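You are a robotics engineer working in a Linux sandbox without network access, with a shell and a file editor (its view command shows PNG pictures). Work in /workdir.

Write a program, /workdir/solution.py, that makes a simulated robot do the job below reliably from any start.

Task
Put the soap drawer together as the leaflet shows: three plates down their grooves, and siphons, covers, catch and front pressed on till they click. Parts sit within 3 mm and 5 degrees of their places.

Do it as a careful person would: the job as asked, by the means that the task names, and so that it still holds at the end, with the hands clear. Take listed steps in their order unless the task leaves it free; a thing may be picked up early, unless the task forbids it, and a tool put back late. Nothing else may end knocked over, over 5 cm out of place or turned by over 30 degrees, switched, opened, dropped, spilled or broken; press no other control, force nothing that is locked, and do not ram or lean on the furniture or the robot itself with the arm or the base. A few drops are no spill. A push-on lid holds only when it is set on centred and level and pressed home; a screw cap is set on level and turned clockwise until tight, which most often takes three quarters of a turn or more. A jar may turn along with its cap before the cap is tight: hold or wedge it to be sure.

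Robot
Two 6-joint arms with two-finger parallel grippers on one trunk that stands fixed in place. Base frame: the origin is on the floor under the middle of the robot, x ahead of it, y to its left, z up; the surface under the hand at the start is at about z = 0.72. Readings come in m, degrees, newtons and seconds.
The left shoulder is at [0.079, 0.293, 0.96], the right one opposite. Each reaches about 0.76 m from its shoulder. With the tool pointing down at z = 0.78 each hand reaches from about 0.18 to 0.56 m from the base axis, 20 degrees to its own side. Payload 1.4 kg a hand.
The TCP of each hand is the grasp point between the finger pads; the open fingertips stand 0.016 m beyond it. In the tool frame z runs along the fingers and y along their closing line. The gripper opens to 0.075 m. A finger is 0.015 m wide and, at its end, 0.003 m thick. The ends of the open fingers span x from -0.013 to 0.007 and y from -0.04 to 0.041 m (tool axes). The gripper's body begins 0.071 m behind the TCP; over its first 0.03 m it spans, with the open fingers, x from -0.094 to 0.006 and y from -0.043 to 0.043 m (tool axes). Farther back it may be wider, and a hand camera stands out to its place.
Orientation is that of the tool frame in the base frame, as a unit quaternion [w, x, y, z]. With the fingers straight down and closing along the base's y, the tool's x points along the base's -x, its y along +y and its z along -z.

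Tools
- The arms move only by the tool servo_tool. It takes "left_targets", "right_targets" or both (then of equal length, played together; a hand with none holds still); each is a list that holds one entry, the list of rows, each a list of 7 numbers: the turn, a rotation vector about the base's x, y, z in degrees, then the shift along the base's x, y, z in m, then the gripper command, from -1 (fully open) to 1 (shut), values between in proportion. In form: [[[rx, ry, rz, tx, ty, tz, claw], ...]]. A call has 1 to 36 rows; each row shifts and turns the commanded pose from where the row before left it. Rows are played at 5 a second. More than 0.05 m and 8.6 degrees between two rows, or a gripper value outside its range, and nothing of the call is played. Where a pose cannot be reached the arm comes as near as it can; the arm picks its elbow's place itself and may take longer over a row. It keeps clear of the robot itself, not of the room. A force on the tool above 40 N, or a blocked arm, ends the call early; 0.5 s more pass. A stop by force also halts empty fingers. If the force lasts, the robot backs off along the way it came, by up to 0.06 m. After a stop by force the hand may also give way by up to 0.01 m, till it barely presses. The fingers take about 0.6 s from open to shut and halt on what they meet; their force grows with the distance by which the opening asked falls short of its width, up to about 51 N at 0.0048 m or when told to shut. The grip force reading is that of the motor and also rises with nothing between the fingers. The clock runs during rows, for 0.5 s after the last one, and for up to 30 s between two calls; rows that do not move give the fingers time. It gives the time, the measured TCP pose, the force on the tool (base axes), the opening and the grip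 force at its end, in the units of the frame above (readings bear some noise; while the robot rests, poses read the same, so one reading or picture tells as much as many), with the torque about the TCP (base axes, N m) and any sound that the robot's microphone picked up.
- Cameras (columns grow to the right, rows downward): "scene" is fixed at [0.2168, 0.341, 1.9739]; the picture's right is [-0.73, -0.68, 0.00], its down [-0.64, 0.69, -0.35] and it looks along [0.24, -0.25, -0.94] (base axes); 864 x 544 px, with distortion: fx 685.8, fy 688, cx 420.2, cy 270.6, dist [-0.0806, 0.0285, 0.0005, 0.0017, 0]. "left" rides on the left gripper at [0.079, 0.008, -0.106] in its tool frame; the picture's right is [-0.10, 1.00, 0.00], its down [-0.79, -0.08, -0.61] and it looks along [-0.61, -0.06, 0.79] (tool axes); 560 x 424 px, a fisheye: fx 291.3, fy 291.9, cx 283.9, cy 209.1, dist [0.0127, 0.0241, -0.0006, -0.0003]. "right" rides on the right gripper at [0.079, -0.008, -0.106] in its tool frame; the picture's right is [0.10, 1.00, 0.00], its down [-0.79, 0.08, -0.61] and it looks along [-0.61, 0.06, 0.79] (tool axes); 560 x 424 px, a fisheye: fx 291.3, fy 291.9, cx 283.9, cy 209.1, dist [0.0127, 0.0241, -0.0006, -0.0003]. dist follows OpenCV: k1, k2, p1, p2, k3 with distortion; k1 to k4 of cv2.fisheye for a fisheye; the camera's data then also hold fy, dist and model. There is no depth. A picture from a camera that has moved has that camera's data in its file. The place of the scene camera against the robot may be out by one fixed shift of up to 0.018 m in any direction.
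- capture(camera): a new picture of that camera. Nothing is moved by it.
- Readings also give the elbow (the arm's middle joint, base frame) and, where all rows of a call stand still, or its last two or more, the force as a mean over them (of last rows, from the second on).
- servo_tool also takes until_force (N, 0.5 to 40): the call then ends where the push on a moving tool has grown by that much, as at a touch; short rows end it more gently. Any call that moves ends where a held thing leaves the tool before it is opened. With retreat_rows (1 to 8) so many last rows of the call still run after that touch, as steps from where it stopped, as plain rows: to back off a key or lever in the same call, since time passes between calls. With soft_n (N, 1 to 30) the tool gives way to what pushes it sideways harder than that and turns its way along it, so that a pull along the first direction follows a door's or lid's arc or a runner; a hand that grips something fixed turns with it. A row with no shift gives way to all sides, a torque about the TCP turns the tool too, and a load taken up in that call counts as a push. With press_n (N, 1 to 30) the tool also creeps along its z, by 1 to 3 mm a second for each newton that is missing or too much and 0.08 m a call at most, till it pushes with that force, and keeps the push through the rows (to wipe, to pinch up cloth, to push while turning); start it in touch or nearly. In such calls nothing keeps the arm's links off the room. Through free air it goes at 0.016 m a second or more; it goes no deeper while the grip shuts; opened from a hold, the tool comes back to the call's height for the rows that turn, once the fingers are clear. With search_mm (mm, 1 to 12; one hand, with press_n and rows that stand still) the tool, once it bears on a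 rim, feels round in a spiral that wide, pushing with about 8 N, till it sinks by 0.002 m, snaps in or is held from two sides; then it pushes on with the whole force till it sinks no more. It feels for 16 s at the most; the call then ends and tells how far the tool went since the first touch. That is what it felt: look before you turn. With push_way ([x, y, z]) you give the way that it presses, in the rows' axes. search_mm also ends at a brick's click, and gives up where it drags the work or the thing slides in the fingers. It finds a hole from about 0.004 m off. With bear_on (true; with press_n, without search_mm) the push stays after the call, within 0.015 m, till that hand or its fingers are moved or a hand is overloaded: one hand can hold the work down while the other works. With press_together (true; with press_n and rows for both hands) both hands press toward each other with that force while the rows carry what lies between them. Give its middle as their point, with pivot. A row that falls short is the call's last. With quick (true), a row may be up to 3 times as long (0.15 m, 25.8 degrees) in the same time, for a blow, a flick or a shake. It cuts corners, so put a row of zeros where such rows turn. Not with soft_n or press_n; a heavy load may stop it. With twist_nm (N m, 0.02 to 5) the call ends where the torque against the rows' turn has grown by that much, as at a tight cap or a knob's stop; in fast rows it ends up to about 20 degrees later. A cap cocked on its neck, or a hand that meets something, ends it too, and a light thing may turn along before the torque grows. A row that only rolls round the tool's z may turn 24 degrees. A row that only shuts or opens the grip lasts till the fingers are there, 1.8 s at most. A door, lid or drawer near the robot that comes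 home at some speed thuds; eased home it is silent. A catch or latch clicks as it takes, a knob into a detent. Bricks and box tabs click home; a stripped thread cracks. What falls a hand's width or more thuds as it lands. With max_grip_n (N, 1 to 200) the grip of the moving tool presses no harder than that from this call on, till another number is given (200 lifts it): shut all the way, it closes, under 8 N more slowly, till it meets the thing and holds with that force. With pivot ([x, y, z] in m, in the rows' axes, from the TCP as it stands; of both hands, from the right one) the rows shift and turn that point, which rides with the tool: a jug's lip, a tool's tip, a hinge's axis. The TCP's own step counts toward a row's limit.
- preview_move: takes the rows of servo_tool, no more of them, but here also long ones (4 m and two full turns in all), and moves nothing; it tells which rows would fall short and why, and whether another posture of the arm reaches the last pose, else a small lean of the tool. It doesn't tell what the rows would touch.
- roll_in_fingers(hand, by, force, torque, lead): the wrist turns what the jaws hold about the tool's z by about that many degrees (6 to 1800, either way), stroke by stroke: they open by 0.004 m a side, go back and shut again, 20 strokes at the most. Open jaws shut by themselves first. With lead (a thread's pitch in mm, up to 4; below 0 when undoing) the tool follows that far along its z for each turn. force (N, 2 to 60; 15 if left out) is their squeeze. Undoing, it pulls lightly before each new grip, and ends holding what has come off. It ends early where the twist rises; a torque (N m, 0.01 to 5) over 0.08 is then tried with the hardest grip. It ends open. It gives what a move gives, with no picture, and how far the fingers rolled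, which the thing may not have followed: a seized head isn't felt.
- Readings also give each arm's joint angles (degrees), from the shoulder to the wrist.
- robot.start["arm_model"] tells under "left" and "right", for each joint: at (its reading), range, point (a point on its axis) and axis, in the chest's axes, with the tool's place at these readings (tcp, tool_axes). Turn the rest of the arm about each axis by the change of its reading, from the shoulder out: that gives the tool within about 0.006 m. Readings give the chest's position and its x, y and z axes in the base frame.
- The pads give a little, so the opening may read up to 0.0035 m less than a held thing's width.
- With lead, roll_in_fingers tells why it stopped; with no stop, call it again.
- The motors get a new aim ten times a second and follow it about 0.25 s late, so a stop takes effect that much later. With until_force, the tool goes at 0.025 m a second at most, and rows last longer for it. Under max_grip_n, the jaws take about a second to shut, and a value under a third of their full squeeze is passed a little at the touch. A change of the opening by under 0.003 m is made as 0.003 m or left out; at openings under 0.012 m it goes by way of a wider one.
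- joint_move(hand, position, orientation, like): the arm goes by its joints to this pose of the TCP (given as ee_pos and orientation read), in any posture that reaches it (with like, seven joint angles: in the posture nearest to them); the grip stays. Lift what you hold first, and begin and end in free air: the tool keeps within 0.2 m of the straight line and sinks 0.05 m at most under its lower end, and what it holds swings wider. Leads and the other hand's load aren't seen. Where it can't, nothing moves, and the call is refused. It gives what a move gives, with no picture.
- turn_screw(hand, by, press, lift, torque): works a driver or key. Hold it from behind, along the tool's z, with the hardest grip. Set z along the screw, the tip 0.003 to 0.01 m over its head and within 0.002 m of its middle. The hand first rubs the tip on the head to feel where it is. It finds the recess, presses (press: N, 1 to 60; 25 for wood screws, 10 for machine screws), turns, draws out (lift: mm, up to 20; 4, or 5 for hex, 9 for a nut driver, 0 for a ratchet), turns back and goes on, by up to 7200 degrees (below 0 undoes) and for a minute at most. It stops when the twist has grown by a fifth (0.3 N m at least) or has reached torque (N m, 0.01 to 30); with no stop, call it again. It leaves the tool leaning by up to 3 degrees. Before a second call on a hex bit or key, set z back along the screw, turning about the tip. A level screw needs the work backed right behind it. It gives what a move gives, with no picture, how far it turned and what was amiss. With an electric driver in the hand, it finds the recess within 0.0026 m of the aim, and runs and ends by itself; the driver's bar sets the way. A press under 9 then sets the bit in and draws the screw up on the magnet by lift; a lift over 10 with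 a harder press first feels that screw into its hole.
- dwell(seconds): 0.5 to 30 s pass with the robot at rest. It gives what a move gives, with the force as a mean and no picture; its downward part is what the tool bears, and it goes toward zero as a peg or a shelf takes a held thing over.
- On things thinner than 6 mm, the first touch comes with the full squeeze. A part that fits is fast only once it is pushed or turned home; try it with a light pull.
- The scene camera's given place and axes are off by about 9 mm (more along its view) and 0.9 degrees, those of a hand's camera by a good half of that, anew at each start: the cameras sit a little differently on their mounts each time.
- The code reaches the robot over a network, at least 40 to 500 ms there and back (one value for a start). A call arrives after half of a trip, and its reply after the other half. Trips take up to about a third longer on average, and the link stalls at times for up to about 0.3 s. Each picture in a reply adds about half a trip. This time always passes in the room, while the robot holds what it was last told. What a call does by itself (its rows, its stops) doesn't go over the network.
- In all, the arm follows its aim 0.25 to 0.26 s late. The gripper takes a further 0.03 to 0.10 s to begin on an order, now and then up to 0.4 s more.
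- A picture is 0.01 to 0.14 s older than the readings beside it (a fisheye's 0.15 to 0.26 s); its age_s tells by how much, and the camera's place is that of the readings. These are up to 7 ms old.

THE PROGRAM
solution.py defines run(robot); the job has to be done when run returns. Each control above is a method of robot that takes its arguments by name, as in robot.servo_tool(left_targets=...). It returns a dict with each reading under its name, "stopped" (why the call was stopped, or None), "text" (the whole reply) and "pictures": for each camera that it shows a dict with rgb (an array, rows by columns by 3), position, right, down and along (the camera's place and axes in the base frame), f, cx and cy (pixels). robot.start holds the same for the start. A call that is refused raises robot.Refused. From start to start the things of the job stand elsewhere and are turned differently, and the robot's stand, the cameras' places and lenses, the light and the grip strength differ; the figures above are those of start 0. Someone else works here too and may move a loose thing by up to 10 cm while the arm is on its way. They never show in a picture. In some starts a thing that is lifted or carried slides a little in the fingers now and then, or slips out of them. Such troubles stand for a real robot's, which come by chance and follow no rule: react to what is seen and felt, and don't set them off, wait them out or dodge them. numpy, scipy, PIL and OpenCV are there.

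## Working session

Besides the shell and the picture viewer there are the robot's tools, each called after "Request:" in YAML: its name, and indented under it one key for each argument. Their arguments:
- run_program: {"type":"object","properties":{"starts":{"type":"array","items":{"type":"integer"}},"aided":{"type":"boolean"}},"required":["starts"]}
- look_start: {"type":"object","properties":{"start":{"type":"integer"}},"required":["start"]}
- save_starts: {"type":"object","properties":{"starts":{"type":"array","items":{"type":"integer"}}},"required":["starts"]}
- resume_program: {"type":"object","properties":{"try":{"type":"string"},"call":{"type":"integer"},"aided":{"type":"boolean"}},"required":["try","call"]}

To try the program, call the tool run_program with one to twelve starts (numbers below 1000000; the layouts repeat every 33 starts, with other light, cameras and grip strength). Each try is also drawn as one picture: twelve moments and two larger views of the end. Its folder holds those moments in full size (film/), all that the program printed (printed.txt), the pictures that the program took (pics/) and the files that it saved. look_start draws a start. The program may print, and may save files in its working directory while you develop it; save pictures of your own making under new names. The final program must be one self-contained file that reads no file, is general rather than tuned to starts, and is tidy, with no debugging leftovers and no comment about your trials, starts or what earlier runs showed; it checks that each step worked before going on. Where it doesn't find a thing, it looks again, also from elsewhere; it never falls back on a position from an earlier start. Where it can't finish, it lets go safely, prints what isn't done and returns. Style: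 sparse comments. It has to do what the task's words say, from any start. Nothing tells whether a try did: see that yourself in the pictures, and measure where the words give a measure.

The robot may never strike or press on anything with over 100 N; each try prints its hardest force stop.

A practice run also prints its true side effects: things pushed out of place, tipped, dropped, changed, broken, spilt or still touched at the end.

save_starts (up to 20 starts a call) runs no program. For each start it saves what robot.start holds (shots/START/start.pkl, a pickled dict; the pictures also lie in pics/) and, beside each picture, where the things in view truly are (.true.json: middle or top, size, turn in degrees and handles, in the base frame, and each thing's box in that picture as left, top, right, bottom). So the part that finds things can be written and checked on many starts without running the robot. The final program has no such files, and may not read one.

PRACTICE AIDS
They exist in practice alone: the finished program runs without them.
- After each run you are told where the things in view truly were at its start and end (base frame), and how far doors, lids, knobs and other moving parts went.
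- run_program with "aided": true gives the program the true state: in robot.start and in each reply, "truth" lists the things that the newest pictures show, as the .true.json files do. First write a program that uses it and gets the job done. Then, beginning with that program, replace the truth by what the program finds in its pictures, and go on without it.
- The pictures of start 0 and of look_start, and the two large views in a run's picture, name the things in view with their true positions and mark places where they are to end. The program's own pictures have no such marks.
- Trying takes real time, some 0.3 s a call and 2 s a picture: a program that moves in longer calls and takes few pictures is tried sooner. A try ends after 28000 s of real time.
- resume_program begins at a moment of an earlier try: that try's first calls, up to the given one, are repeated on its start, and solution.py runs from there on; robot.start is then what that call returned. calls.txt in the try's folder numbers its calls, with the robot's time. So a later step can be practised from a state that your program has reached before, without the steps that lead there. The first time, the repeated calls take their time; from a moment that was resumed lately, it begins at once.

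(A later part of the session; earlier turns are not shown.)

```bash
cd /workdir && cat src/a_geom.py src/b_kin.py src/c_shape.py src/d_parts.py
```

```text
import itertools
from collections import namedtuple

import cv2
import numpy as np
from scipy.spatial import ConvexHull
from scipy.spatial.transform import Rotation

EX, EY, EZ = np.eye(3)


def unit(v):
    v = np.asarray(v, float)
    return v / np.maximum(np.linalg.norm(v, axis=-1, keepdims=True), 1e-12)


def rot(axis, degrees):
    return Rotation.from_rotvec(np.multiply.outer(np.radians(degrees), unit(axis))).as_matrix()


def exp_rot(v):
    return Rotation.from_rotvec(v).as_matrix()


def log_rot(R):
    return Rotation.from_matrix(R).as_rotvec()


def pose(R=np.eye(3), p=(0, 0, 0)):
    R, p = np.asarray(R, float), np.asarray(p, float)
    T = np.zeros(np.broadcast_shapes(R.shape[:-2], p.shape[:-1]) + (4, 4))
    T[..., :3, :3], T[..., :3, 3], T[..., 3, 3] = R, p, 1
    return T


def inv(T):
    Rt = np.swapaxes(T[..., :3, :3], -1, -2)
    return pose(Rt, -(Rt @ T[..., :3, 3:])[..., 0])


def apply(T, points):
    """Points (n, 3) or (3,) through one pose or a stack of poses."""
    points = np.asarray(points, float)
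    if points.ndim == 1:
        return T[..., :3, :3] @ points + T[..., :3, 3]
    return points @ np.swapaxes(T[..., :3, :3], -1, -2) + T[..., None, :3, 3]


def shifted(T, by):
    return pose(T[..., :3, :3], T[..., :3, 3] + by)


def gap(A, B):
    """Distance (m) and angle (degrees) between poses."""
    trace = np.einsum('...ij,...ij->...', A[..., :3, :3], B[..., :3, :3])
    return np.linalg.norm(A[..., :3, 3] - B[..., :3, 3], axis=-1), np.degrees(np.arccos(np.clip((trace - 1) / 2, -1, 1)))


def blend(A, B, s):
    turn = log_rot(B[:3, :3] @ A[:3, :3].T)
    return pose(exp_rot(np.multiply.outer(s, turn)) @ A[:3, :3], A[:3, 3] + np.multiply.outer(s, B[:3, 3] - A[:3, 3]))


def wrap(degrees):
    return (degrees + 180) % 360 - 180
class Kinematics:
    """Closed-form kinematics of one arm: a turning base, three parallel hinges and a two-axis wrist."""

    def __init__(self, model, chest):
        keep = [0, 1, 3, 4, 5, 6]
        self.at = np.array(model['at'])[keep]
        self.range = np.array(model['range'])[keep]
        self.point = np.array(model['point'])[keep] + chest
        self.axis = unit(np.array(model['axis'])[keep])
        self.tool = pose(Rotation.from_matrix(np.array(model['tool_axes']).T).as_matrix(), np.array(model['tcp']) + chest)
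        P, A = self.point, self.axis
        wrist = P[4] + A[4] * ((P[5] - P[4]) @ A[4])
        self.wrist = apply(inv(self.tool), wrist)
        self.shoulder = np.linalg.norm((P[1] - P[0])[:2]), P[1][2]
        self.links = [np.linalg.norm(b - a) for a, b in ((P[1], P[2]), (P[2], P[3]), (P[3], wrist))]
        self.zero = self._angles(self.tool)[0]
        self.sign = np.sign(wrap(self._angles(self.forward(self.at + 1))[0] - self.zero))

    def forward(self, q):
        T = np.eye(4)
        for point, axis, turn in zip(self.point, self.axis, np.moveaxis(q - self.at, -1, 0)):
            R = rot(axis, turn)
            T = T @ pose(R, point - R @ point)
        return T @ self.tool

    def _angles(self, T):
        upper, fore, short = self.links
        x, z = T[..., :3, 0], T[..., :3, 2]
        wrist = apply(T, self.wrist)
        out = unit((wrist - self.point[0]) * [1, 1, 0])
        side = np.cross(EZ, out)
        dot = lambda a, b: (a * b).sum(-1)
        link = unit(z - side * dot(z, side)[..., None])
        hinge = wrist - short * link
        r, h = dot(hinge - self.point[0], out) - self.shoulder[0], hinge[..., 2] - self.shoulder[1]
        d = np.hypot(r, h)
        lift = np.arctan2(h, r) + np.arccos(np.clip((upper ** 2 + d ** 2 - fore ** 2) / (2 * upper * d), -1, 1))
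        bend = np.arccos(np.clip((d ** 2 - upper ** 2 - fore ** 2) / (2 * upper * fore), -1, 1))
        pitch = np.arctan2(dot(link, out), -link[..., 2])
        pin = np.cross(side, link)
        angles = np.stack([np.arctan2(out[..., 1], out[..., 0]), lift, bend, pitch - lift + bend,
                           np.arcsin(np.clip(dot(z, side), -1, 1)), np.arctan2(dot(np.cross(pin, x), z), dot(pin, x))], -1)
        elbow = (self.point[0] * [1, 1, 0] + out * (self.shoulder[0] + upper * np.cos(lift))[..., None]
                 + EZ * (self.shoulder[1] + upper * np.sin(lift))[..., None])
        return np.degrees(angles), upper + fore - d, np.stack([elbow, hinge, wrist], -2)

    def solve(self, T, offset=np.zeros(6)):
        """Joint angles, room to the nearest limit (degrees, below 0 if out of reach) and the arm's bends."""
        angles, slack, bends = self._angles(T)
        middle = self.range.mean(1)
        q = middle + wrap(self.at + self.sign * (angles - self.zero) - middle)
        room = np.minimum(q - offset - self.range[:, 0], self.range[:, 1] - q + offset).min(-1)
        bend = angles[..., 2] - max(0, self.sign[2] * offset[2])
        return q, np.minimum(room, np.where(slack > 0, bend, 1000 * slack) - 10), bends
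def box(x0, x1, y0, y1, z0, z1):
    return np.array(list(itertools.product((x0, x1), (y0, y1), (z0, z1))), float)


def rounded(x0, x1, y0, y1, z0, z1, radius):
    core = box(x0 + radius, x1 - radius, y0 + radius, y1 - radius, z0 + radius, z1 - radius)
    bulges = np.full((3, 3), 0.27) + 0.73 * np.eye(3), np.full((3, 3), 0.73) - 0.46 * np.eye(3)
    return np.vstack([core + radius * np.sign(core - core.mean(0)) * b for b in np.vstack(bulges)])


def cylinder(radius, z0, z1, x=0, y=0, sides=24):
    a = np.arange(sides) * 2 * np.pi / sides
    return np.array([(x + radius * np.cos(t), y + radius * np.sin(t), z) for z in (z0, z1) for t in a])


def prism(outline, y0, y1):
    return np.array([(x, y, z) for y in (y0, y1) for x, z in outline], float)


class Shape:
    """A union of convex pieces, given by their corners in millimetres, with points along its edges."""

    def __init__(self, pieces, step=2.0, holes=()):
        self.pieces = [np.asarray(p, float) / 1000 for p in pieces]
        self.corners = np.vstack(self.pieces)
        self.low, self.high = self.corners.min(0), self.corners.max(0)
        self.middle, self.radius = (self.low + self.high) / 2, np.linalg.norm(self.high - self.low) / 2
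        planes, rows, count = [], [], 0
        for piece in self.pieces:
            hull = ConvexHull(piece)
            planes.append(np.unique(hull.equations.round(7), axis=0))
            for f, (simplex, others) in enumerate(zip(hull.simplices, hull.neighbors)):
                for k, g in enumerate(others):
                    m, n = hull.equations[f, :3], hull.equations[g, :3]
                    if f < g and m @ n < 0.9999:
                        i, j = np.delete(simplex, k)
                        if np.cross(m, n) @ (piece[j] - piece[i]) < 0:
                            i, j = j, i
                        parts = max(1, round(np.linalg.norm(piece[j] - piece[i]) * 1000 / step))
                        rows += [(count + i, count + j, (s + 0.5) / parts, *m, *n) for s in range(parts)]
            count += len(piece)
        self.planes = np.vstack(planes).astype(np.float32)
        self.first = np.cumsum([0] + [len(p) for p in planes[:-1]])
        rows = np.array(rows)
        a, b, m, n = self.corners[rows[:, 0].astype(int)], self.corners[rows[:, 1].astype(int)], rows[:, 3:6], rows[:, 6:9]
        points, along = a + rows[:, 2:3] * (b - a), unit(b - a)
        probes = (m + 0.3 * np.cross(m, along), n - 0.3 * np.cross(n, along), unit(m + n))
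        free = np.all([self.distance(points + 1e-4 * p) > 0 for p in probes], axis=0)
        self.points, self.along, self.faces = points[free], along[free], np.stack([m, n], 1)[free]
        self.rows = rows[free]
        self.solid = len(self.points)
        for x, z, radius in holes:
            out = cylinder(1, 0, 0, sides=36)[:36]
            self.points = np.vstack([self.points, (radius * out + [x, 0, z]) / 1000])
            self.along = np.vstack([self.along, np.cross(EZ, -out)])
            self.faces = np.vstack([self.faces, np.stack([0 * out + EZ, -out], 1)])

    def distance(self, points):
        heights = self.planes[:, :3] @ points.T.astype(np.float32) + self.planes[:, 3:]
        return np.min([h.max(0) for h in np.split(heights, self.first[1:])], axis=0)

    def hit(self, origin, rays):
        """The multiple of each ray at which it first enters the shape."""
        out = np.full(len(rays), np.inf)
        near = np.linalg.norm(np.cross(unit(rays), self.middle - origin), axis=1) < self.radius
        if near.any():
            rate = self.planes[:, :3] @ rays[near].T.astype(np.float32) + np.float32(1e-12)
            t = -(self.planes[:, :3] @ origin.astype(np.float32) + self.planes[:, 3])[:, None] / rate
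            enter = np.array([e.max(0) for e in np.split(np.where(rate < 0, t, 0), self.first[1:])])
            leave = np.array([e.min(0) for e in np.split(np.where(rate > 0, t, 1e9), self.first[1:])])
            out[near] = np.where(enter < leave, enter, np.inf).min(0)
        return out
def drawer_pieces():
    pieces = [box(-95, 95, -66, 66, 0, 3), box(-1.5, 1.5, -66, -9, 0, 48), box(95, 115, 13, 41, 0, 36),
              np.vstack([box(102.7, 109.3, 21.8, 32.2, 36, 48), box(104.4, 107.6, 23.5, 30.5, 36, 50)])]
    pieces += [box(-95, 95, y - 1.5, y + 1.5, 0, 48) for y in (-64.5, -9.5, 64.5)]
    pieces += [box(x - 1.5, x + 1.5, -66, 66, 0, 48) for x in (-93.5, 93.5)]
    pieces += [np.vstack([cylinder(5, 0, 36, x, -37), cylinder(3.6, 0, 37.5, x, -37)]) for x in POSTS]
    for x, s, y in itertools.product(GROOVES, (-1, 1), (-8, 58)):
        pieces.append(prism([(x + s * d, z) for d, z in ((1.9, 0), (5.5, 0), (5.5, 46), (4.6, 46), (1.9, 43.3))], y, y + 5))
    for y in (-42, 42):
        pieces += [box(-102, -99, y - 8, y + 8, 0, 43), box(-102, -95, y - 2.5, y + 2.5, 0, 43)]
    return pieces


def front_pieces():
    pieces = [rounded(-5, 5, -76, 76, 0, 68, 2), rounded(-17, -12, -40, 40, 0, 24, 1.2), box(-16, -5, -40, 40, 0, 5)]
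    for y, s in itertools.product((-42, 42), (-1, 1)):
        pieces += [box(5, 12, y + 9 * s, y + 12 * s, 0, 46), box(9, 12, y + 3.6 * s, y + 12 * s, 0, 46)]
    return pieces


# Millimetres. Every part's axes are those of the drawer once it is home: x to the back, y to the left, z up.
GROOVES, POSTS = (-34, 18, 70), (-26.5, 66.5)
DRAWER = Shape(drawer_pieces(), 3)
BOARD = Shape([box(-156, 156, -326, 326, 0.2, 0.5)], 8)
PLATE = Shape([box(-1.6, 1.6, -35, 35, 0, 44), rounded(-2.5, 2.5, -14, 14, 43, 64, 1)])
COVER = Shape([box(-46, 46, -27.5, 27.5, 6.3, 8.8), rounded(-4, 1, -13, 13, 7, 25, 1)]
              + [np.vstack([box(-45, 45, 23 * s, 25.6 * s, 2.5, 6.3), box(-45, 45, 23 * s, 23.8 * s, 0, 6.3)]) for s in (-1, 1)],
              holes=[(20, 8.8, 10), (-22, 8.8, 13)])
SIPHON = Shape([np.vstack([cylinder(8.5, 0, 55), cylinder(7, 0, 56.5)]),
                np.vstack([cylinder(13.1, 34.4, 35.6), cylinder(8, 33, 37)])], 1.5)
CATCH = Shape([prism([(7.3, 0), (-7.3, 0), (-7.3, 31), (-3.8, 31), (7.3, 22.2)], -9.35, 9.35)], 1)
FRONT = Shape(front_pieces(), 2.5)
RACK = Shape([box(2.3 * s, 8.5 * s, -38, 38, 0, 12) for s in (-1, 1)], 4)
PEG = Shape([cylinder(4.6, 0, 13.5)])
```

```bash
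cd /workdir && cat src/e_view.py src/f_fit.py
```

```text
def white_balance(picture):
    """Gains that take out a camera's colour cast, judged by the green of the board."""
    small = cv2.resize(np.asarray(picture['rgb'], np.float32), None, fx=0.25, fy=0.25, interpolation=cv2.INTER_AREA)
    h, s, v = np.moveaxis(cv2.cvtColor(small, cv2.COLOR_RGB2HSV), -1, 0)
    green = small[(h > 75) & (h < 150) & (s > 0.2) & (s < 0.5) & (v > 20) & (v < 140)]
    if len(green) < 150:
        return np.ones(3)
    return np.clip(np.array([0.68, 1, 0.78]) / np.median(green / green[:, 1:2], axis=0), 0.75, 1.35)


class View:
    """One picture, its lens and the camera's pose."""

    def __init__(self, picture, gain=1):
        self.rgb = np.float32(gain) * np.asarray(picture['rgb'], np.float32)
        self.size = np.array(self.rgb.shape[1::-1])
        self.focal = np.array([picture['f'], picture.get('fy', picture['f'])])
        self.centre = np.array([picture['cx'], picture['cy']])
        self.dist = np.array(picture.get('dist', np.zeros(5)), float)
        self.fisheye = picture.get('model') == 'fisheye'
        axes = np.stack([picture['right'], picture['down'], picture['along']], 1)
        self.read = pose(Rotation.from_matrix(axes).as_matrix(), picture['position'])
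        self.T = self.read.copy()
        self.hands = []

    def lens(self, p):
        k = self.dist
        if self.fisheye:
            r = np.maximum(np.hypot(p[..., 0], p[..., 1]), 1e-9)
            t = np.minimum(np.arctan2(r, p[..., 2]), 1.7)
            s = t * t
            xy = p[..., :2] * (t * (1 + s * (k[0] + s * (k[1] + s * (k[2] + s * k[3])))) / r)[..., None]
        else:
            x, y = np.moveaxis(p[..., :2] / np.maximum(p[..., 2:], 1e-3), -1, 0)
            s = x * x + y * y
            g = 1 + s * (k[0] + s * (k[1] + s * k[4]))
            xy = np.stack([x * g + 2 * k[2] * x * y + k[3] * (s + 2 * x * x),
                           y * g + k[2] * (s + 2 * y * y) + 2 * k[3] * x * y], -1)
        return xy * self.focal + self.centre

    def project(self, points):
        return self.lens((points - self.T[:3, 3]) @ self.T[:3, :3])

    def rays(self, pixels):
        xy = ((np.asarray(pixels, float) - self.centre) / self.focal).reshape(-1, 1, 2)
        xy = (cv2.fisheye if self.fisheye else cv2).undistortPoints(xy, np.eye(3), self.dist).reshape(-1, 2)
        return unit(np.c_[xy, np.ones(len(xy))]) @ self.T[:3, :3].T

    def on_level(self, pixels, z):
        rays = self.rays(pixels)
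        return self.T[:3, 3] + rays * ((z - self.T[2, 3]) / np.minimum(rays[:, 2:], -1e-3))

    def inside(self, pixels, border=3):
        return ((pixels >= border) & (pixels <= self.size - 1 - border)).all(-1)


def sample(image, pixels):
    grid = pixels.reshape(len(pixels), -1, 2).astype(np.float32)
    values = cv2.remap(image, grid, None, cv2.INTER_LINEAR, borderMode=cv2.BORDER_REPLICATE)
    return values.reshape(pixels.shape[:-1] + image.shape[2:])
# Hue, its half range, lowest and highest saturation, lowest and highest brightness.
COLOURS = {
    'red': (1, 11, 0.52, 1.2, 25, 300), 'orange': (22, 8, 0.62, 1.2, 25, 300), 'yellow': (49, 11, 0.48, 1.2, 35, 300),
    'teal': (170, 14, 0.33, 1.2, 18, 300), 'blue': (218, 16, 0.38, 1.2, 20, 300), 'pink': (335, 22, 0.15, 0.60, 45, 300),
    'green': (135, 23, 0.16, 0.60, 12, 190), 'white': (0, 200, -1, 0.17, 55, 300), 'grey': (0, 200, -1, 0.18, 30, 200),
    'black': (0, 200, -1, 0.45, -50, 105), 'wood': (32, 12, 0.28, 0.70, 35, 300)}


def likeness(rgb, colour):
    """How well colours (0 to 255) match a named one, from 0 to 1."""
    hue, spread, s0, s1, v0, v1 = COLOURS[colour]
    hsv = cv2.cvtColor(np.ascontiguousarray(rgb, np.float32).reshape(-1, 1, 3), cv2.COLOR_RGB2HSV).reshape(rgb.shape)
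    h, s, v = np.moveaxis(hsv, -1, 0)
    margins = (spread - np.abs(wrap(h - hue))) / 8, (s - s0) / 0.12, (s1 - s) / 0.12, (v - v0) / 16, (v1 - v) / 30
    return np.clip(np.min(margins, axis=0) + 0.5, 0, 1)


class Body:
    def __init__(self, name, shape, colour, T=None):
        self.name, self.shape, self.colour, self.T = name, shape, colour, T

    def hit(self, origin, rays):
        return self.shape.hit(apply(inv(self.T), origin), rays @ self.T[:3, :3])

    def distance(self, points):
        """Distance of points from the body; from afar, that from its bounding box."""
        local = apply(inv(self.T), points)
        d = np.linalg.norm(np.maximum(np.maximum(self.shape.low - local, local - self.shape.high), 0), axis=1)
        near = d < 0.02
        if near.any():
            exact = self.shape.distance(local[near])
            d[near] = np.where(d[near] > 0, np.maximum(d[near], exact), exact)
        return d

    @property
    def middle(self):
        return apply(self.T, self.shape.middle)


class Edges:
    """The edge points of a body that a view should show, and where the picture has them."""

    def __init__(self, view, body, others=(), most=600):
        self.view, self.body = view, body
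        shape, R, eye = body.shape, body.T[:3, :3], view.T[:3, 3]
        points = apply(body.T, shape.points)
        facing = np.einsum('nkj,nj->nk', shape.faces @ R.T, unit(eye - points))
        contour = facing.prod(1) < 0
        sharp = (shape.faces[:, 0] * shape.faces[:, 1]).sum(1) < 0.8
        index = np.flatnonzero((contour | (sharp & (facing.min(1) > 0.15))) & view.inside(view.project(points)))
        index = index[::len(index) // (2 * most) + 1]
        rays = points[index] + 2e-4 * shape.faces[index].sum(1) @ R.T - eye
        for other in [body] + [o for o in others if o is not body]:
            clear = other.hit(eye, rays) > 1 - (0 if other is body else 0.002 / np.linalg.norm(rays, axis=1))
            index, rays = index[clear], rays[clear]
        self.index, points = index, points[index]
        self.weight = np.zeros(len(index))
        if not len(index):
            return
        pixels = view.project(points)
        tangent = unit(view.project(points + 1e-4 * shape.along[index] @ R.T) - pixels)
        self.normal = tangent[:, ::-1] * [-1, 1] * np.where(facing[index, :1] > facing[index, 1:], 1, -1)
        beyond = np.isinf(body.hit(eye, view.rays(pixels + 1.5 * self.normal)))
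        self.outline = contour[index] & (beyond | (index >= shape.solid))
        height = np.where(facing[index] > 0, shape.faces[index] @ R[2], 0)
        upper = (height[:, 0] - height[:, 1]) * np.sign(facing[index, 0] - facing[index, 1])
        self.lit = np.where(np.abs(upper) > 0.7, np.sign(upper), 0)

    def search(self, reach):
        """Looks along each normal, which points away from the face seen best, for the likeliest edge."""
        if not len(self.index):
            return self
        pixels = self.view.project(apply(self.body.T, self.body.shape.points[self.index]))
        offsets = np.arange(-reach - 2, reach + 2.1, 0.5)
        grid = pixels[:, None] + offsets[:, None] * self.normal[:, None]
        side = (self.normal[:, ::-1] * [-1, 1])[:, None]
        rgb = sum(sample(self.view.rgb, grid + s * side) for s in (-1, 0, 1)) / 3
        like = likeness(rgb, self.body.colour)
        inner, outer = np.maximum(like[:, :-8], like[:, 2:-6]), like[:, 8:]
        step = rgb[:, 2:-4] - rgb[:, 4:-2]
        size = np.linalg.norm(step, axis=2)
        before, here, after = size[:, :-2], size[:, 1:-1], size[:, 2:]
        strength = here ** 2 / (here ** 2 + (6 + 0.12 * rgb[:, 4:-4].max(2)) ** 2)
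        shading = np.where(step[:, 1:-1].sum(2) * self.lit[:, None] < 0, 0.1, np.where(self.lit, 0.8, 0.4)[:, None])
        merit = strength * np.where(self.outline[:, None], inner * (1 - 0.8 * outer), shading * np.minimum(inner, outer))
        merit *= (here >= before) & (here > after)
        best = np.arange(len(pixels)), (merit * np.exp(-0.7 * (offsets[4:-4] / reach) ** 2)).argmax(1)
        fraction = (after[best] - before[best]) / np.maximum(2 * (2 * here[best] - before[best] - after[best]), 1e-6)
        self.found = pixels + self.normal * (offsets[4:-4][best[1]] + 0.5 * np.clip(fraction, -1, 1))[:, None]
        self.weight = merit[best]
        return self

    def residuals(self):
        """Misses in pixels, the points, and how each miss changes as its point moves."""
        points = apply(self.body.T, self.body.shape.points[self.index])
        miss = ((self.view.project(points + 1e-5 * np.eye(4, 3)[:, None]) - self.found) * self.normal).sum(-1)
        return miss[3], points, (miss[:3] - miss[3]).T / 1e-5


def nudged(T, twist):
    return pose(exp_rot(twist[:3]) @ T[:3, :3], T[:3, 3] + twist[3:])


def twist_between(A, B):
    return np.r_[log_rot(B[:3, :3] @ A[:3, :3].T), B[:3, 3] - A[:3, 3]]


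def doubt(degrees, millimetres):
    """A covariance of a twist from its spreads."""
    return np.diag(np.r_[np.radians(degrees) * np.ones(3), np.ones(3) * millimetres / 1000] ** 2)


Fit = namedtuple('Fit', 'T cov share count')


def fit(free, cov, views, bodies, others, reaches):
    """Moves one view or body, believed at its pose with this covariance, till the bodies' edges lie on the pictures'."""
    start, stiffness = free.T, np.linalg.inv(cov)
    sign = -1 if isinstance(free, View) else 1
    for reach in reaches:
        groups = [Edges(v, b, others + v.hands) for v in views for b in bodies]
        groups = [e.search(reach) for e in groups if len(e.index)]
        for _ in range(4):
            H, g = stiffness.copy(), stiffness @ twist_between(start, free.T)
            for e in groups:
                miss, points, slope = e.residuals()
                J = sign * np.c_[np.cross(points - free.T[:3, 3], slope), slope]
                w = e.weight * np.where(e.outline | (reach < 6), 1, 0.1) / (1 + (2 * miss / reach) ** 2) ** 2
                w *= min(1, 100 / len(w)) / (0.3 + 0.04 * reach) ** 2
                H += J.T @ (J * w[:, None])
                g += J.T @ (w * miss)
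            free.T = nudged(free.T, -np.linalg.solve(H, g))
    met = [((np.abs(e.residuals()[0]) < 1) & (e.weight > 0.15))[e.outline | (e.lit != 0)] for e in groups]
    met = np.concatenate(met + [[False]])
    return Fit(free.T, np.linalg.inv(H), met.mean(), met.sum())


def best_turn(view, bodies):
    """Turns a view by up to some degrees so that the bodies' outlines best enclose their colours."""
    grid = itertools.product(np.arange(-9, 9.1), np.arange(-9, 9.1), np.arange(-6, 6.1, 2))
    turns = exp_rot(np.radians(list(grid)))
    score = -1e-3 * np.linalg.norm(turns - np.eye(3), axis=(1, 2))
    for body in bodies:
        e = Edges(view, body, bodies + view.hands, 150)
        if len(e.index) and e.outline.any():
            pixels, normal = view.project(apply(body.T, body.shape.points[e.index[e.outline]])), e.normal[e.outline]
            like = cv2.GaussianBlur(likeness(view.rgb, body.colour), (0, 0), 2)
            for side in (-1, 1):
                rays = view.rays(pixels + 3 * side * normal) @ view.T[:3, :3]
                score -= side * sample(like, view.lens(rays @ turns)).sum(1)
    view.T = view.T @ pose(turns[score.argmax()])
```

```bash
cd /workdir && cat src/g_arm.py src/h_kit.py
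```

```text
def finger(side):
    sections = [box(back, 6.8, side * inner, side * outer, z, z) for z, back, inner, outer in (
        (16, -4, 0, 3), (-2, -23, 0, 6), (-16, -40, 1, 10), (-30, -58, 2, 16), (-44, -92, 3, 22), (-62, -94, 3, 25))]
    return Shape([np.vstack(pair) for pair in zip(sections, sections[1:])], 3)


def thinned(points):
    """Fewer points, the sparser the farther they are from the fingertips."""
    kept = []
    for p in points[np.argsort(-points[:, 2], kind='stable')]:
        if not kept or np.linalg.norm(np.array(kept) - p, axis=1).min() > min(0.002 + 0.2 * (0.016 - p[2]), 0.018):
            kept.append(p)
    return np.array(kept)


FINGERS = finger(1), finger(-1)
PALM = Shape([box(-94, 7, -45, 45, -88, -58), cylinder(31, -200, -85, -44, sides=8), box(-98, -70, -18, 18, -115, -85)], 6)
CAMERA = Shape([box(-15, 15, -15, 15, -30, -2)], 6)
FINGER_POINTS = thinned(np.vstack([FINGERS[0].corners, FINGERS[0].points]))
PALM_POINTS = thinned(np.vstack([PALM.corners, PALM.points, np.linspace([-0.01, 0, -0.115], [0.08, 0, -0.118], 6)]))
DOWN = np.diag([-1.0, 1, -1])
WIDE = 0.075


class Trouble(Exception):
    """A step didn't work; the job looks again and goes on from what it finds."""


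class Arm:
    """One arm. Poses are true ones: a Kalman filter learns from the hand's pictures how they differ from the readings."""

    # Joint offsets (degrees), the twist of the base, sag of the three hinges (degrees a metre), a passing twist of the tool.
    SPREAD = np.r_[1.5, 2, 2.5, 4, 3, 4, [0.008] * 3, [0.015] * 3, [2.5] * 3, [0.007] * 3, [0.0018] * 3]

    def __init__(self, link, name):
        self.link, self.name = link, name
        self.side = 1 if name == 'left' else -1
        self.kin = Kinematics(link.state['arm_model'][name], np.array(link.state['chest position']))
        self.mount = inv(self.read) @ View(link.state['pictures'][name]).read
        self.camera = self.mount
        self.gain = None
        self.error, self.cov = np.zeros(21), np.diag(self.SPREAD ** 2)
        self.seen_at = self.kin.solve(self.read)[0]
        self.opening = WIDE
        self.load = self.grip = None

    @property
    def read(self):
        w, x, y, z = self.link.state[self.name + '_orientation']
        return pose(Rotation.from_quat([x, y, z, w]).as_matrix(), self.link.state[self.name + '_ee_pos'])

    @property
    def width(self):
        return self.link.state[self.name + '_grip_width']

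    @property
    def force(self):
        return np.array(self.link.state[self.name + '_contact_force'])

    @property
    def T(self):
        return self.true(self.read)

    def _fade(self, q):
        return np.r_[np.ones(15), np.full(6, np.exp(-np.linalg.norm(q - self.seen_at) / 60))]

    def _model(self, read, errors):
        q, _, bends = self.kin.solve(read)
        out = np.linalg.norm((np.vstack([self.kin.point[0], bends]) - self.kin.point[0])[:, :2], axis=1)
        offsets = errors[:, :6].copy()
        offsets[:, 1:4] += errors[:, 12:15] * (out[3] - out[:3] - [0.4, 0.25, 0]) * [3, 3, 8]
        T = pose(exp_rot(errors[:, 6:9]), errors[:, 9:12]) @ self.kin.forward(q + offsets) @ inv(self.kin.forward(q)) @ read
        return pose(exp_rot(errors[:, 15:18]) @ T[:, :3, :3], T[:, :3, 3] + errors[:, 18:])

    def true(self, read):
        return self._model(read, (self.error * self._fade(self.kin.solve(read)[0]))[None])[0]

    def aim(self, T):
        """The reading at which the tool truly is at T."""
        read = T
        for _ in range(4):
            read = read @ inv(self.true(read)) @ T
        return read

    def solve(self, T):
        return self.kin.solve(inv(pose(exp_rot(self.error[6:9]), self.error[9:12])) @ T, self.error[:6])

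    def expect(self):
        """The camera's pose and covariance before a picture is matched."""
        q = self.kin.solve(self.read)[0]
        fade = self._fade(q)
        self.error = self.error * fade
        self.cov = self.cov * np.outer(fade, fade) + np.diag(self.SPREAD ** 2 * (1 - fade ** 2))
        self.cov[15:, 15:] += doubt(0.15, 1) + self.link.touching * doubt(1, 3)
        self.seen_at = q
        cameras = self._model(self.read, self.error + np.eye(22, 21) * self.SPREAD * 0.01) @ self.camera
        self.slope = np.array([twist_between(cameras[-1], c) for c in cameras[:-1]]).T / (self.SPREAD * 0.01)
        return cameras[-1], self.slope @ self.cov @ self.slope.T

    def learn(self, camera, cov):
        before = self.slope @ self.cov @ self.slope.T
        gain = self.cov @ self.slope.T @ np.linalg.inv(before)
        for _ in range(3):
            self.error = self.error + gain @ twist_between(self.T @ self.camera, camera)
        self.cov = self.cov - gain @ (before - cov) @ gain.T

    def bodies(self, T=None, width=None):
        T, width = self.T if T is None else T, self.width if width is None else width
        fingers = [Body('finger', f, 'black', T @ pose(p=EY * s * width / 2)) for f, s in zip(FINGERS, (1, -1))]
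        return fingers + [Body('palm', PALM, 'black', T), Body('camera', CAMERA, 'black', T @ self.camera)]

    def points(self, width):
        """Points on the hand in the tool's frame, for one opening or several."""
        one = FINGER_POINTS + np.multiply.outer(width, EY / 2)[..., None, :]
        rest = np.vstack([PALM_POINTS, apply(self.camera, CAMERA.points[::2]), apply(self.camera, CAMERA.corners)])
        return np.concatenate([one, one * [1, -1, 1], np.broadcast_to(rest, one.shape[:-2] + rest.shape)], -2)

    def spine(self, T):
        """Points along the forearm and wrist."""
        bends = self.solve(T)[2]
        s = np.linspace(0, 1, 6)[:, None]
        return np.concatenate([bends[..., :1, :] * (1 - s) + bends[..., 1:2, :] * s, bends[..., 2:, :]], -2)

    def play(self, reads, **options):
        """Sends the steps between these readings' poses as rows."""
        turns = np.degrees(log_rot(reads[1:, :3, :3] @ np.swapaxes(reads[:-1, :3, :3], 1, 2)))
        rows = np.c_[turns, np.diff(reads[:, :3, 3], axis=0), np.full(len(turns), 1 - 2 * self.opening / WIDE)]
        for first in range(0, len(rows), 36):
            reply = self.link.call('servo_tool', **{self.name + '_targets': [rows[first:first + 36].tolist()]}, **options)
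            if reply['stopped']:
                break
        return reply

    def line(self, T, step=0.012, **options):
        start, end = self.read, self.aim(T)
        distance, angle = gap(start, end)
        rows = int(max(distance / step, angle / 4)) + 1
        return self.play(blend(start, end, np.linspace(0, 1, rows + 1)), **options)

    def route(self, waypoints):
        """Readings' poses, a row apart, as the joints turn evenly from waypoint to waypoint."""
        stops = [self.kin.solve(read)[0] for read in [self.read] + [self.aim(T) for T in waypoints]]
        stops = np.clip(stops, *self.kin.range.T)
        q = np.vstack([np.linspace(a, b, 40) for a, b in zip(stops, stops[1:])])
        dense = self.kin.forward(q)
        distance, angle = gap(dense[1:], dense[:-1])
        effort = np.r_[0, np.cumsum(np.maximum(distance / 0.025, angle / 5) + 1e-6)]
        s = np.linspace(0, 1, int(effort[-1]) + 3)
        return self.kin.forward(np.stack([np.interp(s * s * (3 - 2 * s) * effort[-1], effort, column) for column in q.T], 1))

    def set_opening(self, opening, rows=1):
        for self.opening in np.linspace(self.width, min(opening, WIDE), rows + 1)[1:]:
            self.play(np.array([self.read] * 2))


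class Link:
    """The robot, and the readings that it gave last."""

    def __init__(self, robot):
        self.robot, self.state = robot, dict(robot.start)
        self.touching = False
        self.clicks = 0

    def call(self, tool, **arguments):
        try:
            reply = getattr(self.robot, tool)(**arguments)
        except self.robot.Refused as refusal:
            raise Trouble(f'{tool} was refused: {refusal}') from None
        self.state.update(reply)
        self.clicks += 'click' in reply['text']
        return reply

    def picture(self, camera):
        return self.call('capture', camera=camera)['pictures'][camera]
TABLE, BOARD_TOP = 0.72, 0.728
TILTS = np.arange(-180, 180, 7.5)


def rest_turns(shape, spins):
    """The ways a shape can lie on a level surface, as turns."""
    hull = ConvexHull(shape.corners)
    volumes = [ConvexHull(p).volume for p in shape.pieces]
    centre = np.average([(p.min(0) + p.max(0)) / 2 for p in shape.pieces], 0, volumes)
    downs = []
    for *normal, offset in hull.equations:
        foot = centre - np.array(normal) * (centre @ normal + offset)
        if (hull.equations @ np.r_[foot, 1]).max() < 1e-6:
            down = np.array([np.hypot(*normal[:2]), 0, normal[2]]) if spins > 2 else np.array(normal)
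            if all(down @ d < 0.99 for d in downs):
                downs.append(down)
    return [Rotation.align_vectors([-EZ], [d])[0].as_matrix() for d in downs]


class Kind:
    """A shape with its grasps. A pinch is an axis to close along, a point (mm), the width there (mm) and a cost."""

    def __init__(self, shape, pinches, travel, press, spins=1, upright=False):
        self.shape, self.travel, self.press = shape, travel / 1000, np.array(press) / 1000
        self.spins = pose(rot(EZ, np.arange(spins) * 360 / spins))
        self.rests = rest_turns(shape, spins) + [np.eye(3)] * upright
        grasps, widths, costs = [], [], []
        for (axis, point, width, cost), sign, (depth, extra) in itertools.product(pinches, (1, -1), ((5, 0), (8, 0.3), (11.5, 1.2))):
            z = rot(axis, TILTS) @ (EX if axis[2] else -EZ)
            y = np.broadcast_to(sign * axis, z.shape)
            grasps.append(pose(np.stack([np.cross(y, z), y, z], -1), np.array(point) / 1000) @ pose(p=-EZ * depth / 1000))
            widths += [width / 1000] * len(z)
            costs += [cost + extra] * len(z)
        grasps, widths, costs = np.concatenate(grasps), np.array(widths), np.array(costs)
        # Nothing of the part but the pinched faces may touch the hand.
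        local = apply(inv(grasps), shape.points[::len(shape.points) // 300 + 1])
        beside = np.abs(local[..., 1]) - widths[:, None] / 2
        blade = np.stack([local[..., 0], np.full_like(beside, 0.003), local[..., 2]], -1)
        in_blade = FINGERS[0].distance(blade.reshape(-1, 3)).reshape(beside.shape) < 0.001
        in_palm = PALM.distance(local.reshape(-1, 3)).reshape(beside.shape) < 0.005
        free = ~((in_blade & (beside > 0.0004)) | in_palm).any(1)
        self.grasps, self.widths, self.costs = grasps[free], widths[free], costs[free]
        self.openings = np.minimum(self.widths + 0.018, WIDE)


class Part(Body):
    def __init__(self, name, kind, colour, seat, stand=None):
        super().__init__(name, kind.shape, colour)
        self.kind, self.seat = kind, pose(p=np.array(seat) / 1000)
        self.stand = stand
        self.cov = None
        self.home = False


def make_parts():
    """The parts in the leaflet's order, each with its place in the drawer (mm)."""
    plate = Kind(PLATE, [(EY, (0, 0, 56), 28, 0), (EX, (0, 0, 55), 5, 0.2)]
                 + [(EX, (0, y, z), 3.2, 0.5) for y in (-28, 28) for z in (8, 36)], 43, [(0, 0, 64)], upright=True)
    siphon = Kind(SIPHON, [(EY, (0, 0, z), 17, 0) for z in (9, 20, 48)], 35, [(0, 0, 56.5)], spins=24)
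    cover = Kind(COVER, [(EY, (-1.5, 0, 20), 26, 0), (EX, (-1.5, 0, 20), 5, 0.2)] + [(EY, (x, 0, 8), 55, 0.5) for x in (-32, 32)]
                 + [(EZ, (x, 0, 7.5), 2.5, 0.8) for x in (-41, 39)], 6.5, [(-1.5, 0, 25)])
    catch = Kind(CATCH, [(EY, (-1, 0, 21), 18.7, 0.2), (EY, (0, 0, 14), 18.7, 0), (EY, (0, 0, 6), 18.7, 0.5),
                         (EX, (0, 0, 16), 14.6, 0.3), (EX, (0, 0, 7), 14.6, 0.3)], 14, [(-5.5, 0, 31)])
    front = Kind(FRONT, [(EX, (0, 0, 61), 10, 0)] + [(EX, (0, y, z), 10, 2) for y in (-67, 67) for z in (20, 55)]
                 + [(EZ, (0, y, 34), 68, 2.5) for y in (-62, -15, 15, 62)] + [(EY, (10, y, 28), 24, 2) for y in (-42, 42)],
                 43, [(0, 0, 68)])
    return [Part('orange lint comb', plate, 'orange', (GROOVES[2], 27.5, 3)),
            Part('grey divider', plate, 'grey', (GROOVES[1], 27.5, 3)),
            Part('blue liquid gate', plate, 'blue', (GROOVES[0], 27.5, 3)),
            Part('back siphon', siphon, 'blue', (POSTS[1], -37, 3)),
            Part('front siphon', siphon, 'blue', (POSTS[0], -37, 3)),
            Part('yellow cover', cover, 'yellow', (POSTS[1] - 20, -37, 41.7)),
            Part('pink cover', cover, 'pink', (POSTS[0] - 20, -37, 41.7)),
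            Part('red catch', catch, 'red', (106, 27, 36)),
            Part('teal front', front, 'teal', (-107.5, 0, 0))]
```

```bash
cd /workdir && cat tools/build.py tools/load.py tools/mont.py tools/calib.py
```

```text
"""build.py [upto letter] [extra file]: concatenates src into solution.py"""
import sys,glob,os
upto=sys.argv[1] if len(sys.argv)>1 else 'z'
parts=[open(f).read().strip('\n') for f in sorted(glob.glob('/workdir/src/*.py')) if os.path.basename(f)[0]<=upto]
parts+=[open(f).read().strip('\n') for f in sys.argv[2:]]
open('/workdir/solution.py','w').write('\n\n\n'.join(parts)+'\n')
compile(open('/workdir/solution.py').read(),'solution.py','exec')
import os
os.environ["OMP_NUM_THREADS"]=os.environ["OPENBLAS_NUM_THREADS"]="1"
import glob,os
def load(g,upto='z'):
    for f in sorted(glob.glob('/workdir/src/*.py')):
        if os.path.basename(f)[0]<=upto:
            exec(compile(open(f).read(),f,'exec'),g)
    g['np'].set_printoptions(precision=4,suppress=True,linewidth=200)
def picture(f):
    import json,cv2
    d=json.load(open(f[:-4]+'.json'));d['rgb']=cv2.imread(f)[...,::-1].copy();return d
import sys,cv2,numpy as np
def mont(ims,cols,out='/workdir/tmp/a.png',labels=None):
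    h=max(i.shape[0] for i in ims);w=max(i.shape[1] for i in ims)
    rows=(len(ims)+cols-1)//cols
    M=np.zeros((rows*h,cols*w,3),np.uint8)
    for k,i in enumerate(ims):
        y,x=k//cols*h,k%cols*w
        M[y:y+i.shape[0],x:x+i.shape[1]]=i
        if labels: cv2.putText(M,str(labels[k]),(x+4,y+16),0,.55,(255,0,255),2)
    cv2.imwrite(out,M)
if __name__=='__main__':
    fs=sys.argv[2:]
    mont([cv2.imread(f) for f in fs],int(sys.argv[1]),labels=[f.split('/')[-1] for f in fs])
def crop(f,cx,cy,r=40,size=400,gamma=1.0,flip=False):
    im=cv2.imread(f) if isinstance(f,str) else f
    s=size/(2*r)
    M=np.array([[s,0,size/2-s*cx],[0,s,size/2-s*cy]])
    o=cv2.warpAffine(im,M,(size,size),flags=cv2.INTER_CUBIC)
    o=(255*(o/255.)**gamma).astype(np.uint8)
    return o[::-1,::-1].copy() if flip else o
import sys,json,glob,pickle; sys.path.insert(0,'/workdir/tools')
from load import *; load(globals(),'f'); from mont import *
def draw(view,bodies,scale=2,box_=None,others=None):
    im=cv2.resize(np.clip(view.rgb[...,::-1],0,255).astype(np.uint8),None,fx=scale,fy=scale,interpolation=cv2.INTER_CUBIC)
    for b in bodies:
        e=Edges(view,b,others or bodies,most=3000)
        if not len(e.index): continue
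        e.search(2);r,p,_=e.residuals()
        for uv,w,m in zip(view.project(p),e.weight,r):
            cv2.circle(im,tuple(((uv+.5)*scale*16-8).astype(int)),10,(0,255,0) if w>.15 and abs(m)<.7 else (255,0,255),-1,cv2.LINE_AA,4)
    if box_ is not None:
        x,y,r=[int(a*scale) for a in box_];im=cv2.copyMakeBorder(im,r,r,r,r,0)[y:y+2*r,x:x+2*r]
    return im
def fit_view(v,bodies,reaches,dof=6):
    for reach in reaches:
        E=[e.search(reach) for e in (Edges(v,b,bodies) for b in bodies) if len(e.index)]
        for it in range(4):
            H=np.diag([1/.03**2]*3+[1/.01**2]*3);g=np.zeros(6)
            for e in E:
                r,p,d=e.residuals();J=-np.c_[np.cross(p-v.T[:3,3],d),d]
                w=e.weight/(1+(r/(reach/2))**2)**2/reach*np.where(e.outline,1,.1 if reach>6 else 1)
                H+=J.T@(J*w[:,None]);g+=J.T@(w*r)
            x=-np.linalg.solve(H,g);v.T=pose(exp_rot(x[:3])@v.T[:3,:3],v.T[:3,3]+x[3:])
    return sum(((np.abs(e.residuals()[0])<1)&(e.weight>.15)).sum() for e in E)/max(1,sum(len(e.index) for e in E))
def coarse(v,bodies):
    best=None;pts=[];L=[]
    for b in bodies:
        e=Edges(v,b,bodies)
        if not len(e.index) or not e.outline.any(): continue
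        p=apply(b.T,b.shape.points[e.index])[e.outline][::3];uv=v.project(p);n=e.normal[e.outline][::3]
        pts.append((v.rays(uv-3*n)@v.T[:3,:3],v.rays(uv+3*n)@v.T[:3,:3],cv2.GaussianBlur(likeness(v.rgb,b.colour),(0,0),2)))
    G=np.radians(np.array(list(itertools.product(np.arange(-8,8.1,1),np.arange(-8,8.1,1),np.arange(-6,6.1,2)))))
    R=exp_rot(G)
    s=sum((sample(L,v.lens(a@R))-sample(L,v.lens(b@R))).sum(1) for a,b,L in pts)
    v.T=v.T@pose(R[s.argmax()])
def bundle(views,make,P,free,reaches,lens=False,prior=3.):
    """make(P)-> {name:(pieces,colour,T)}"""
    for reach in reaches:
        M=make(P);B={k:Body(k,Shape(m[0],8 if k=='board' else 1.2),m[1],m[2]) for k,m in M.items()}
        cw=lambda m:apply(m[2],np.vstack(m[0])/1000)
        dC={k:[] for k in B}
        for f in free:
            M2=make({**P,f:P[f]+.01})
            for k in B: dC[k].append((cw(M2[k])-cw(M[k]))/.01)
        dC={k:np.array(a) for k,a in dC.items()}
        E=[(i,e.search(reach)) for i,v in enumerate(views) for bs in [[b for k,b in B.items() if k in getattr(v,'names',B)]] for e in (Edges(v,b,bs,most=3000) for b in bs) if len(e.index)]
        n=len(free);N=n+6*len(views)+6;rows=[]
        for i,e in E:
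            r,p,d=e.residuals();v=e.view;rw=e.body.shape.rows[e.index];D=dC[e.body.name]
            dp=D[:,rw[:,0].astype(int)]*(1-rw[:,2:3])+D[:,rw[:,1].astype(int)]*rw[:,2:3]
            u=v.project(p)-v.centre;t2=((u/v.focal)**2).sum(1)
            Jl=np.c_[u*e.normal/v.focal,e.normal,(u*e.normal).sum(1)*t2*.01,e.outline*1.]*([lens]*5+[0])
            J=np.c_[np.einsum('fnj,nj->nf',dp,d),-np.cross(p-v.T[:3,3],d),-d,Jl]
            rows.append((np.r_[np.arange(n),n+6*i+np.arange(6),N-6+np.arange(6)],J,r,e.weight))
        x=np.zeros(N)
        for it in range(6):
            H=np.diag([1/prior**2]*n+([1/.05**2]*3+[1/.02**2]*3)*len(views)+[.1]*6);g=np.zeros(N)
            for i,v in enumerate(views):
                if hasattr(v,'tie'):
                    a,b=n+6*i+np.arange(6),n+6*views.index(v.tie)+np.arange(6);W=1e12;d=np.r_[log_rot(v.T[:3,:3]@v.tie.T[:3,:3].T),v.T[:3,3]-v.tie.T[:3,3]]
                    H[a,a]+=W;H[b,b]+=W;H[a,b]-=W;H[b,a]-=W;g[a]+=W*d;g[b]-=W*d
                elif hasattr(v,'prior'):
                    ix=n+6*i+np.arange(6);W=1/np.array([.005]*3+[.004]*3)**2*5
                    H[ix,ix]+=W;g[ix]+=W*np.r_[log_rot(v.T[:3,:3]@v.prior[:3,:3].T),v.T[:3,3]-v.prior[:3,3]]
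            for ix,J,r,w0 in rows:
                w=w0/(1+((r+J@x[ix])/(reach/3))**2)**2
                H[np.ix_(ix,ix)]+=J.T@(J*w[:,None]);g[ix]+=J.T@(w*r)
            x=-np.linalg.solve(H,g)
        for f,d in zip(free,x): P[f]+=d
        for i,v in enumerate(views):
            d=x[n+6*i:n+6*i+6];v.T=pose(exp_rot(d[:3])@v.T[:3,:3],v.T[:3,3]+d[3:])
            v.focal=v.focal+x[-6:-4];v.centre=v.centre+x[-4:-2];v.dist[0]+=x[-2]*.01
        sd=np.sqrt(np.diag(np.linalg.inv(H)))
        rr=np.concatenate([(r+J@x[ix])[w>.3] for ix,J,r,w in rows]);print('reach',reach,'median',np.median(abs(rr)).round(3),len(rr),views[0].focal,views[0].centre,views[0].dist[0])
    print(', '.join(f'{f}={P[f]:.2f}'+(f'(±{s:.1f})' if s>.25 else '') for f,s in zip(free,sd)))
    M=make(P);return {k:Body(k,Shape(m[0],8 if k=='board' else 1.2),m[1],m[2]) for k,m in M.items()}
def nominal(bx=.58,by=.05,skip=()):
    L=[('board',BOARD,'green',0,0,0),('drawer',DRAWER,'white',-45,0,0),('gate',PLATE,'blue',-72,-150,-2),('divider',PLATE,'grey',-72,-262,-2),('comb',PLATE,'orange',-15,-205,0),('pink',COVER,'pink',-103,135,0),('yellow',COVER,'yellow',-103,223,0),('front',FRONT,'teal',-133,-205,0)]
    return [Body(n,s,c,pose(rot(EY,t),(bx+x/1e3,by+y/1e3,.728))) for n,s,c,x,y,t in L if n not in skip]
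def read(r,h):
    q=r[h+'_orientation'];return pose(Rotation.from_quat(list(q[1:])+[q[0]]).as_matrix(),r[h+'_ee_pos'])
def rect(v,T,ax,ay,rx,ry,off,res=.25,step=10,gamma=.6):
    X,Y=np.meshgrid(np.arange(*rx,res),np.arange(*ry,res))
    p=(X[...,None]*np.array(ax)+Y[...,None]*np.array(ay)+off)/1e3
    im=(255*np.clip(sample(v.rgb,v.project(apply(T,p.reshape(-1,3)).reshape(p.shape)))[...,::-1]/255,0,1)**gamma).astype(np.uint8).copy();o=im.copy()
    for x in range(rx[0],rx[1],step):
        u=int((x-rx[0])/res);cv2.line(o,(u,0),(u,9999),(0,0,255) if x%50==0 else (0,255,255));cv2.putText(im,str(x),(u,12),0,.35,(0,0,0))
    for y in range(ry[0],ry[1],step):
        u=int((y-ry[0])/res);cv2.line(o,(0,u),(9999,u),(0,0,255) if y%50==0 else (0,255,255));cv2.putText(im,str(y),(0,u),0,.35,(0,0,0))
    return cv2.addWeighted(im,.75,o,.25,0)
```

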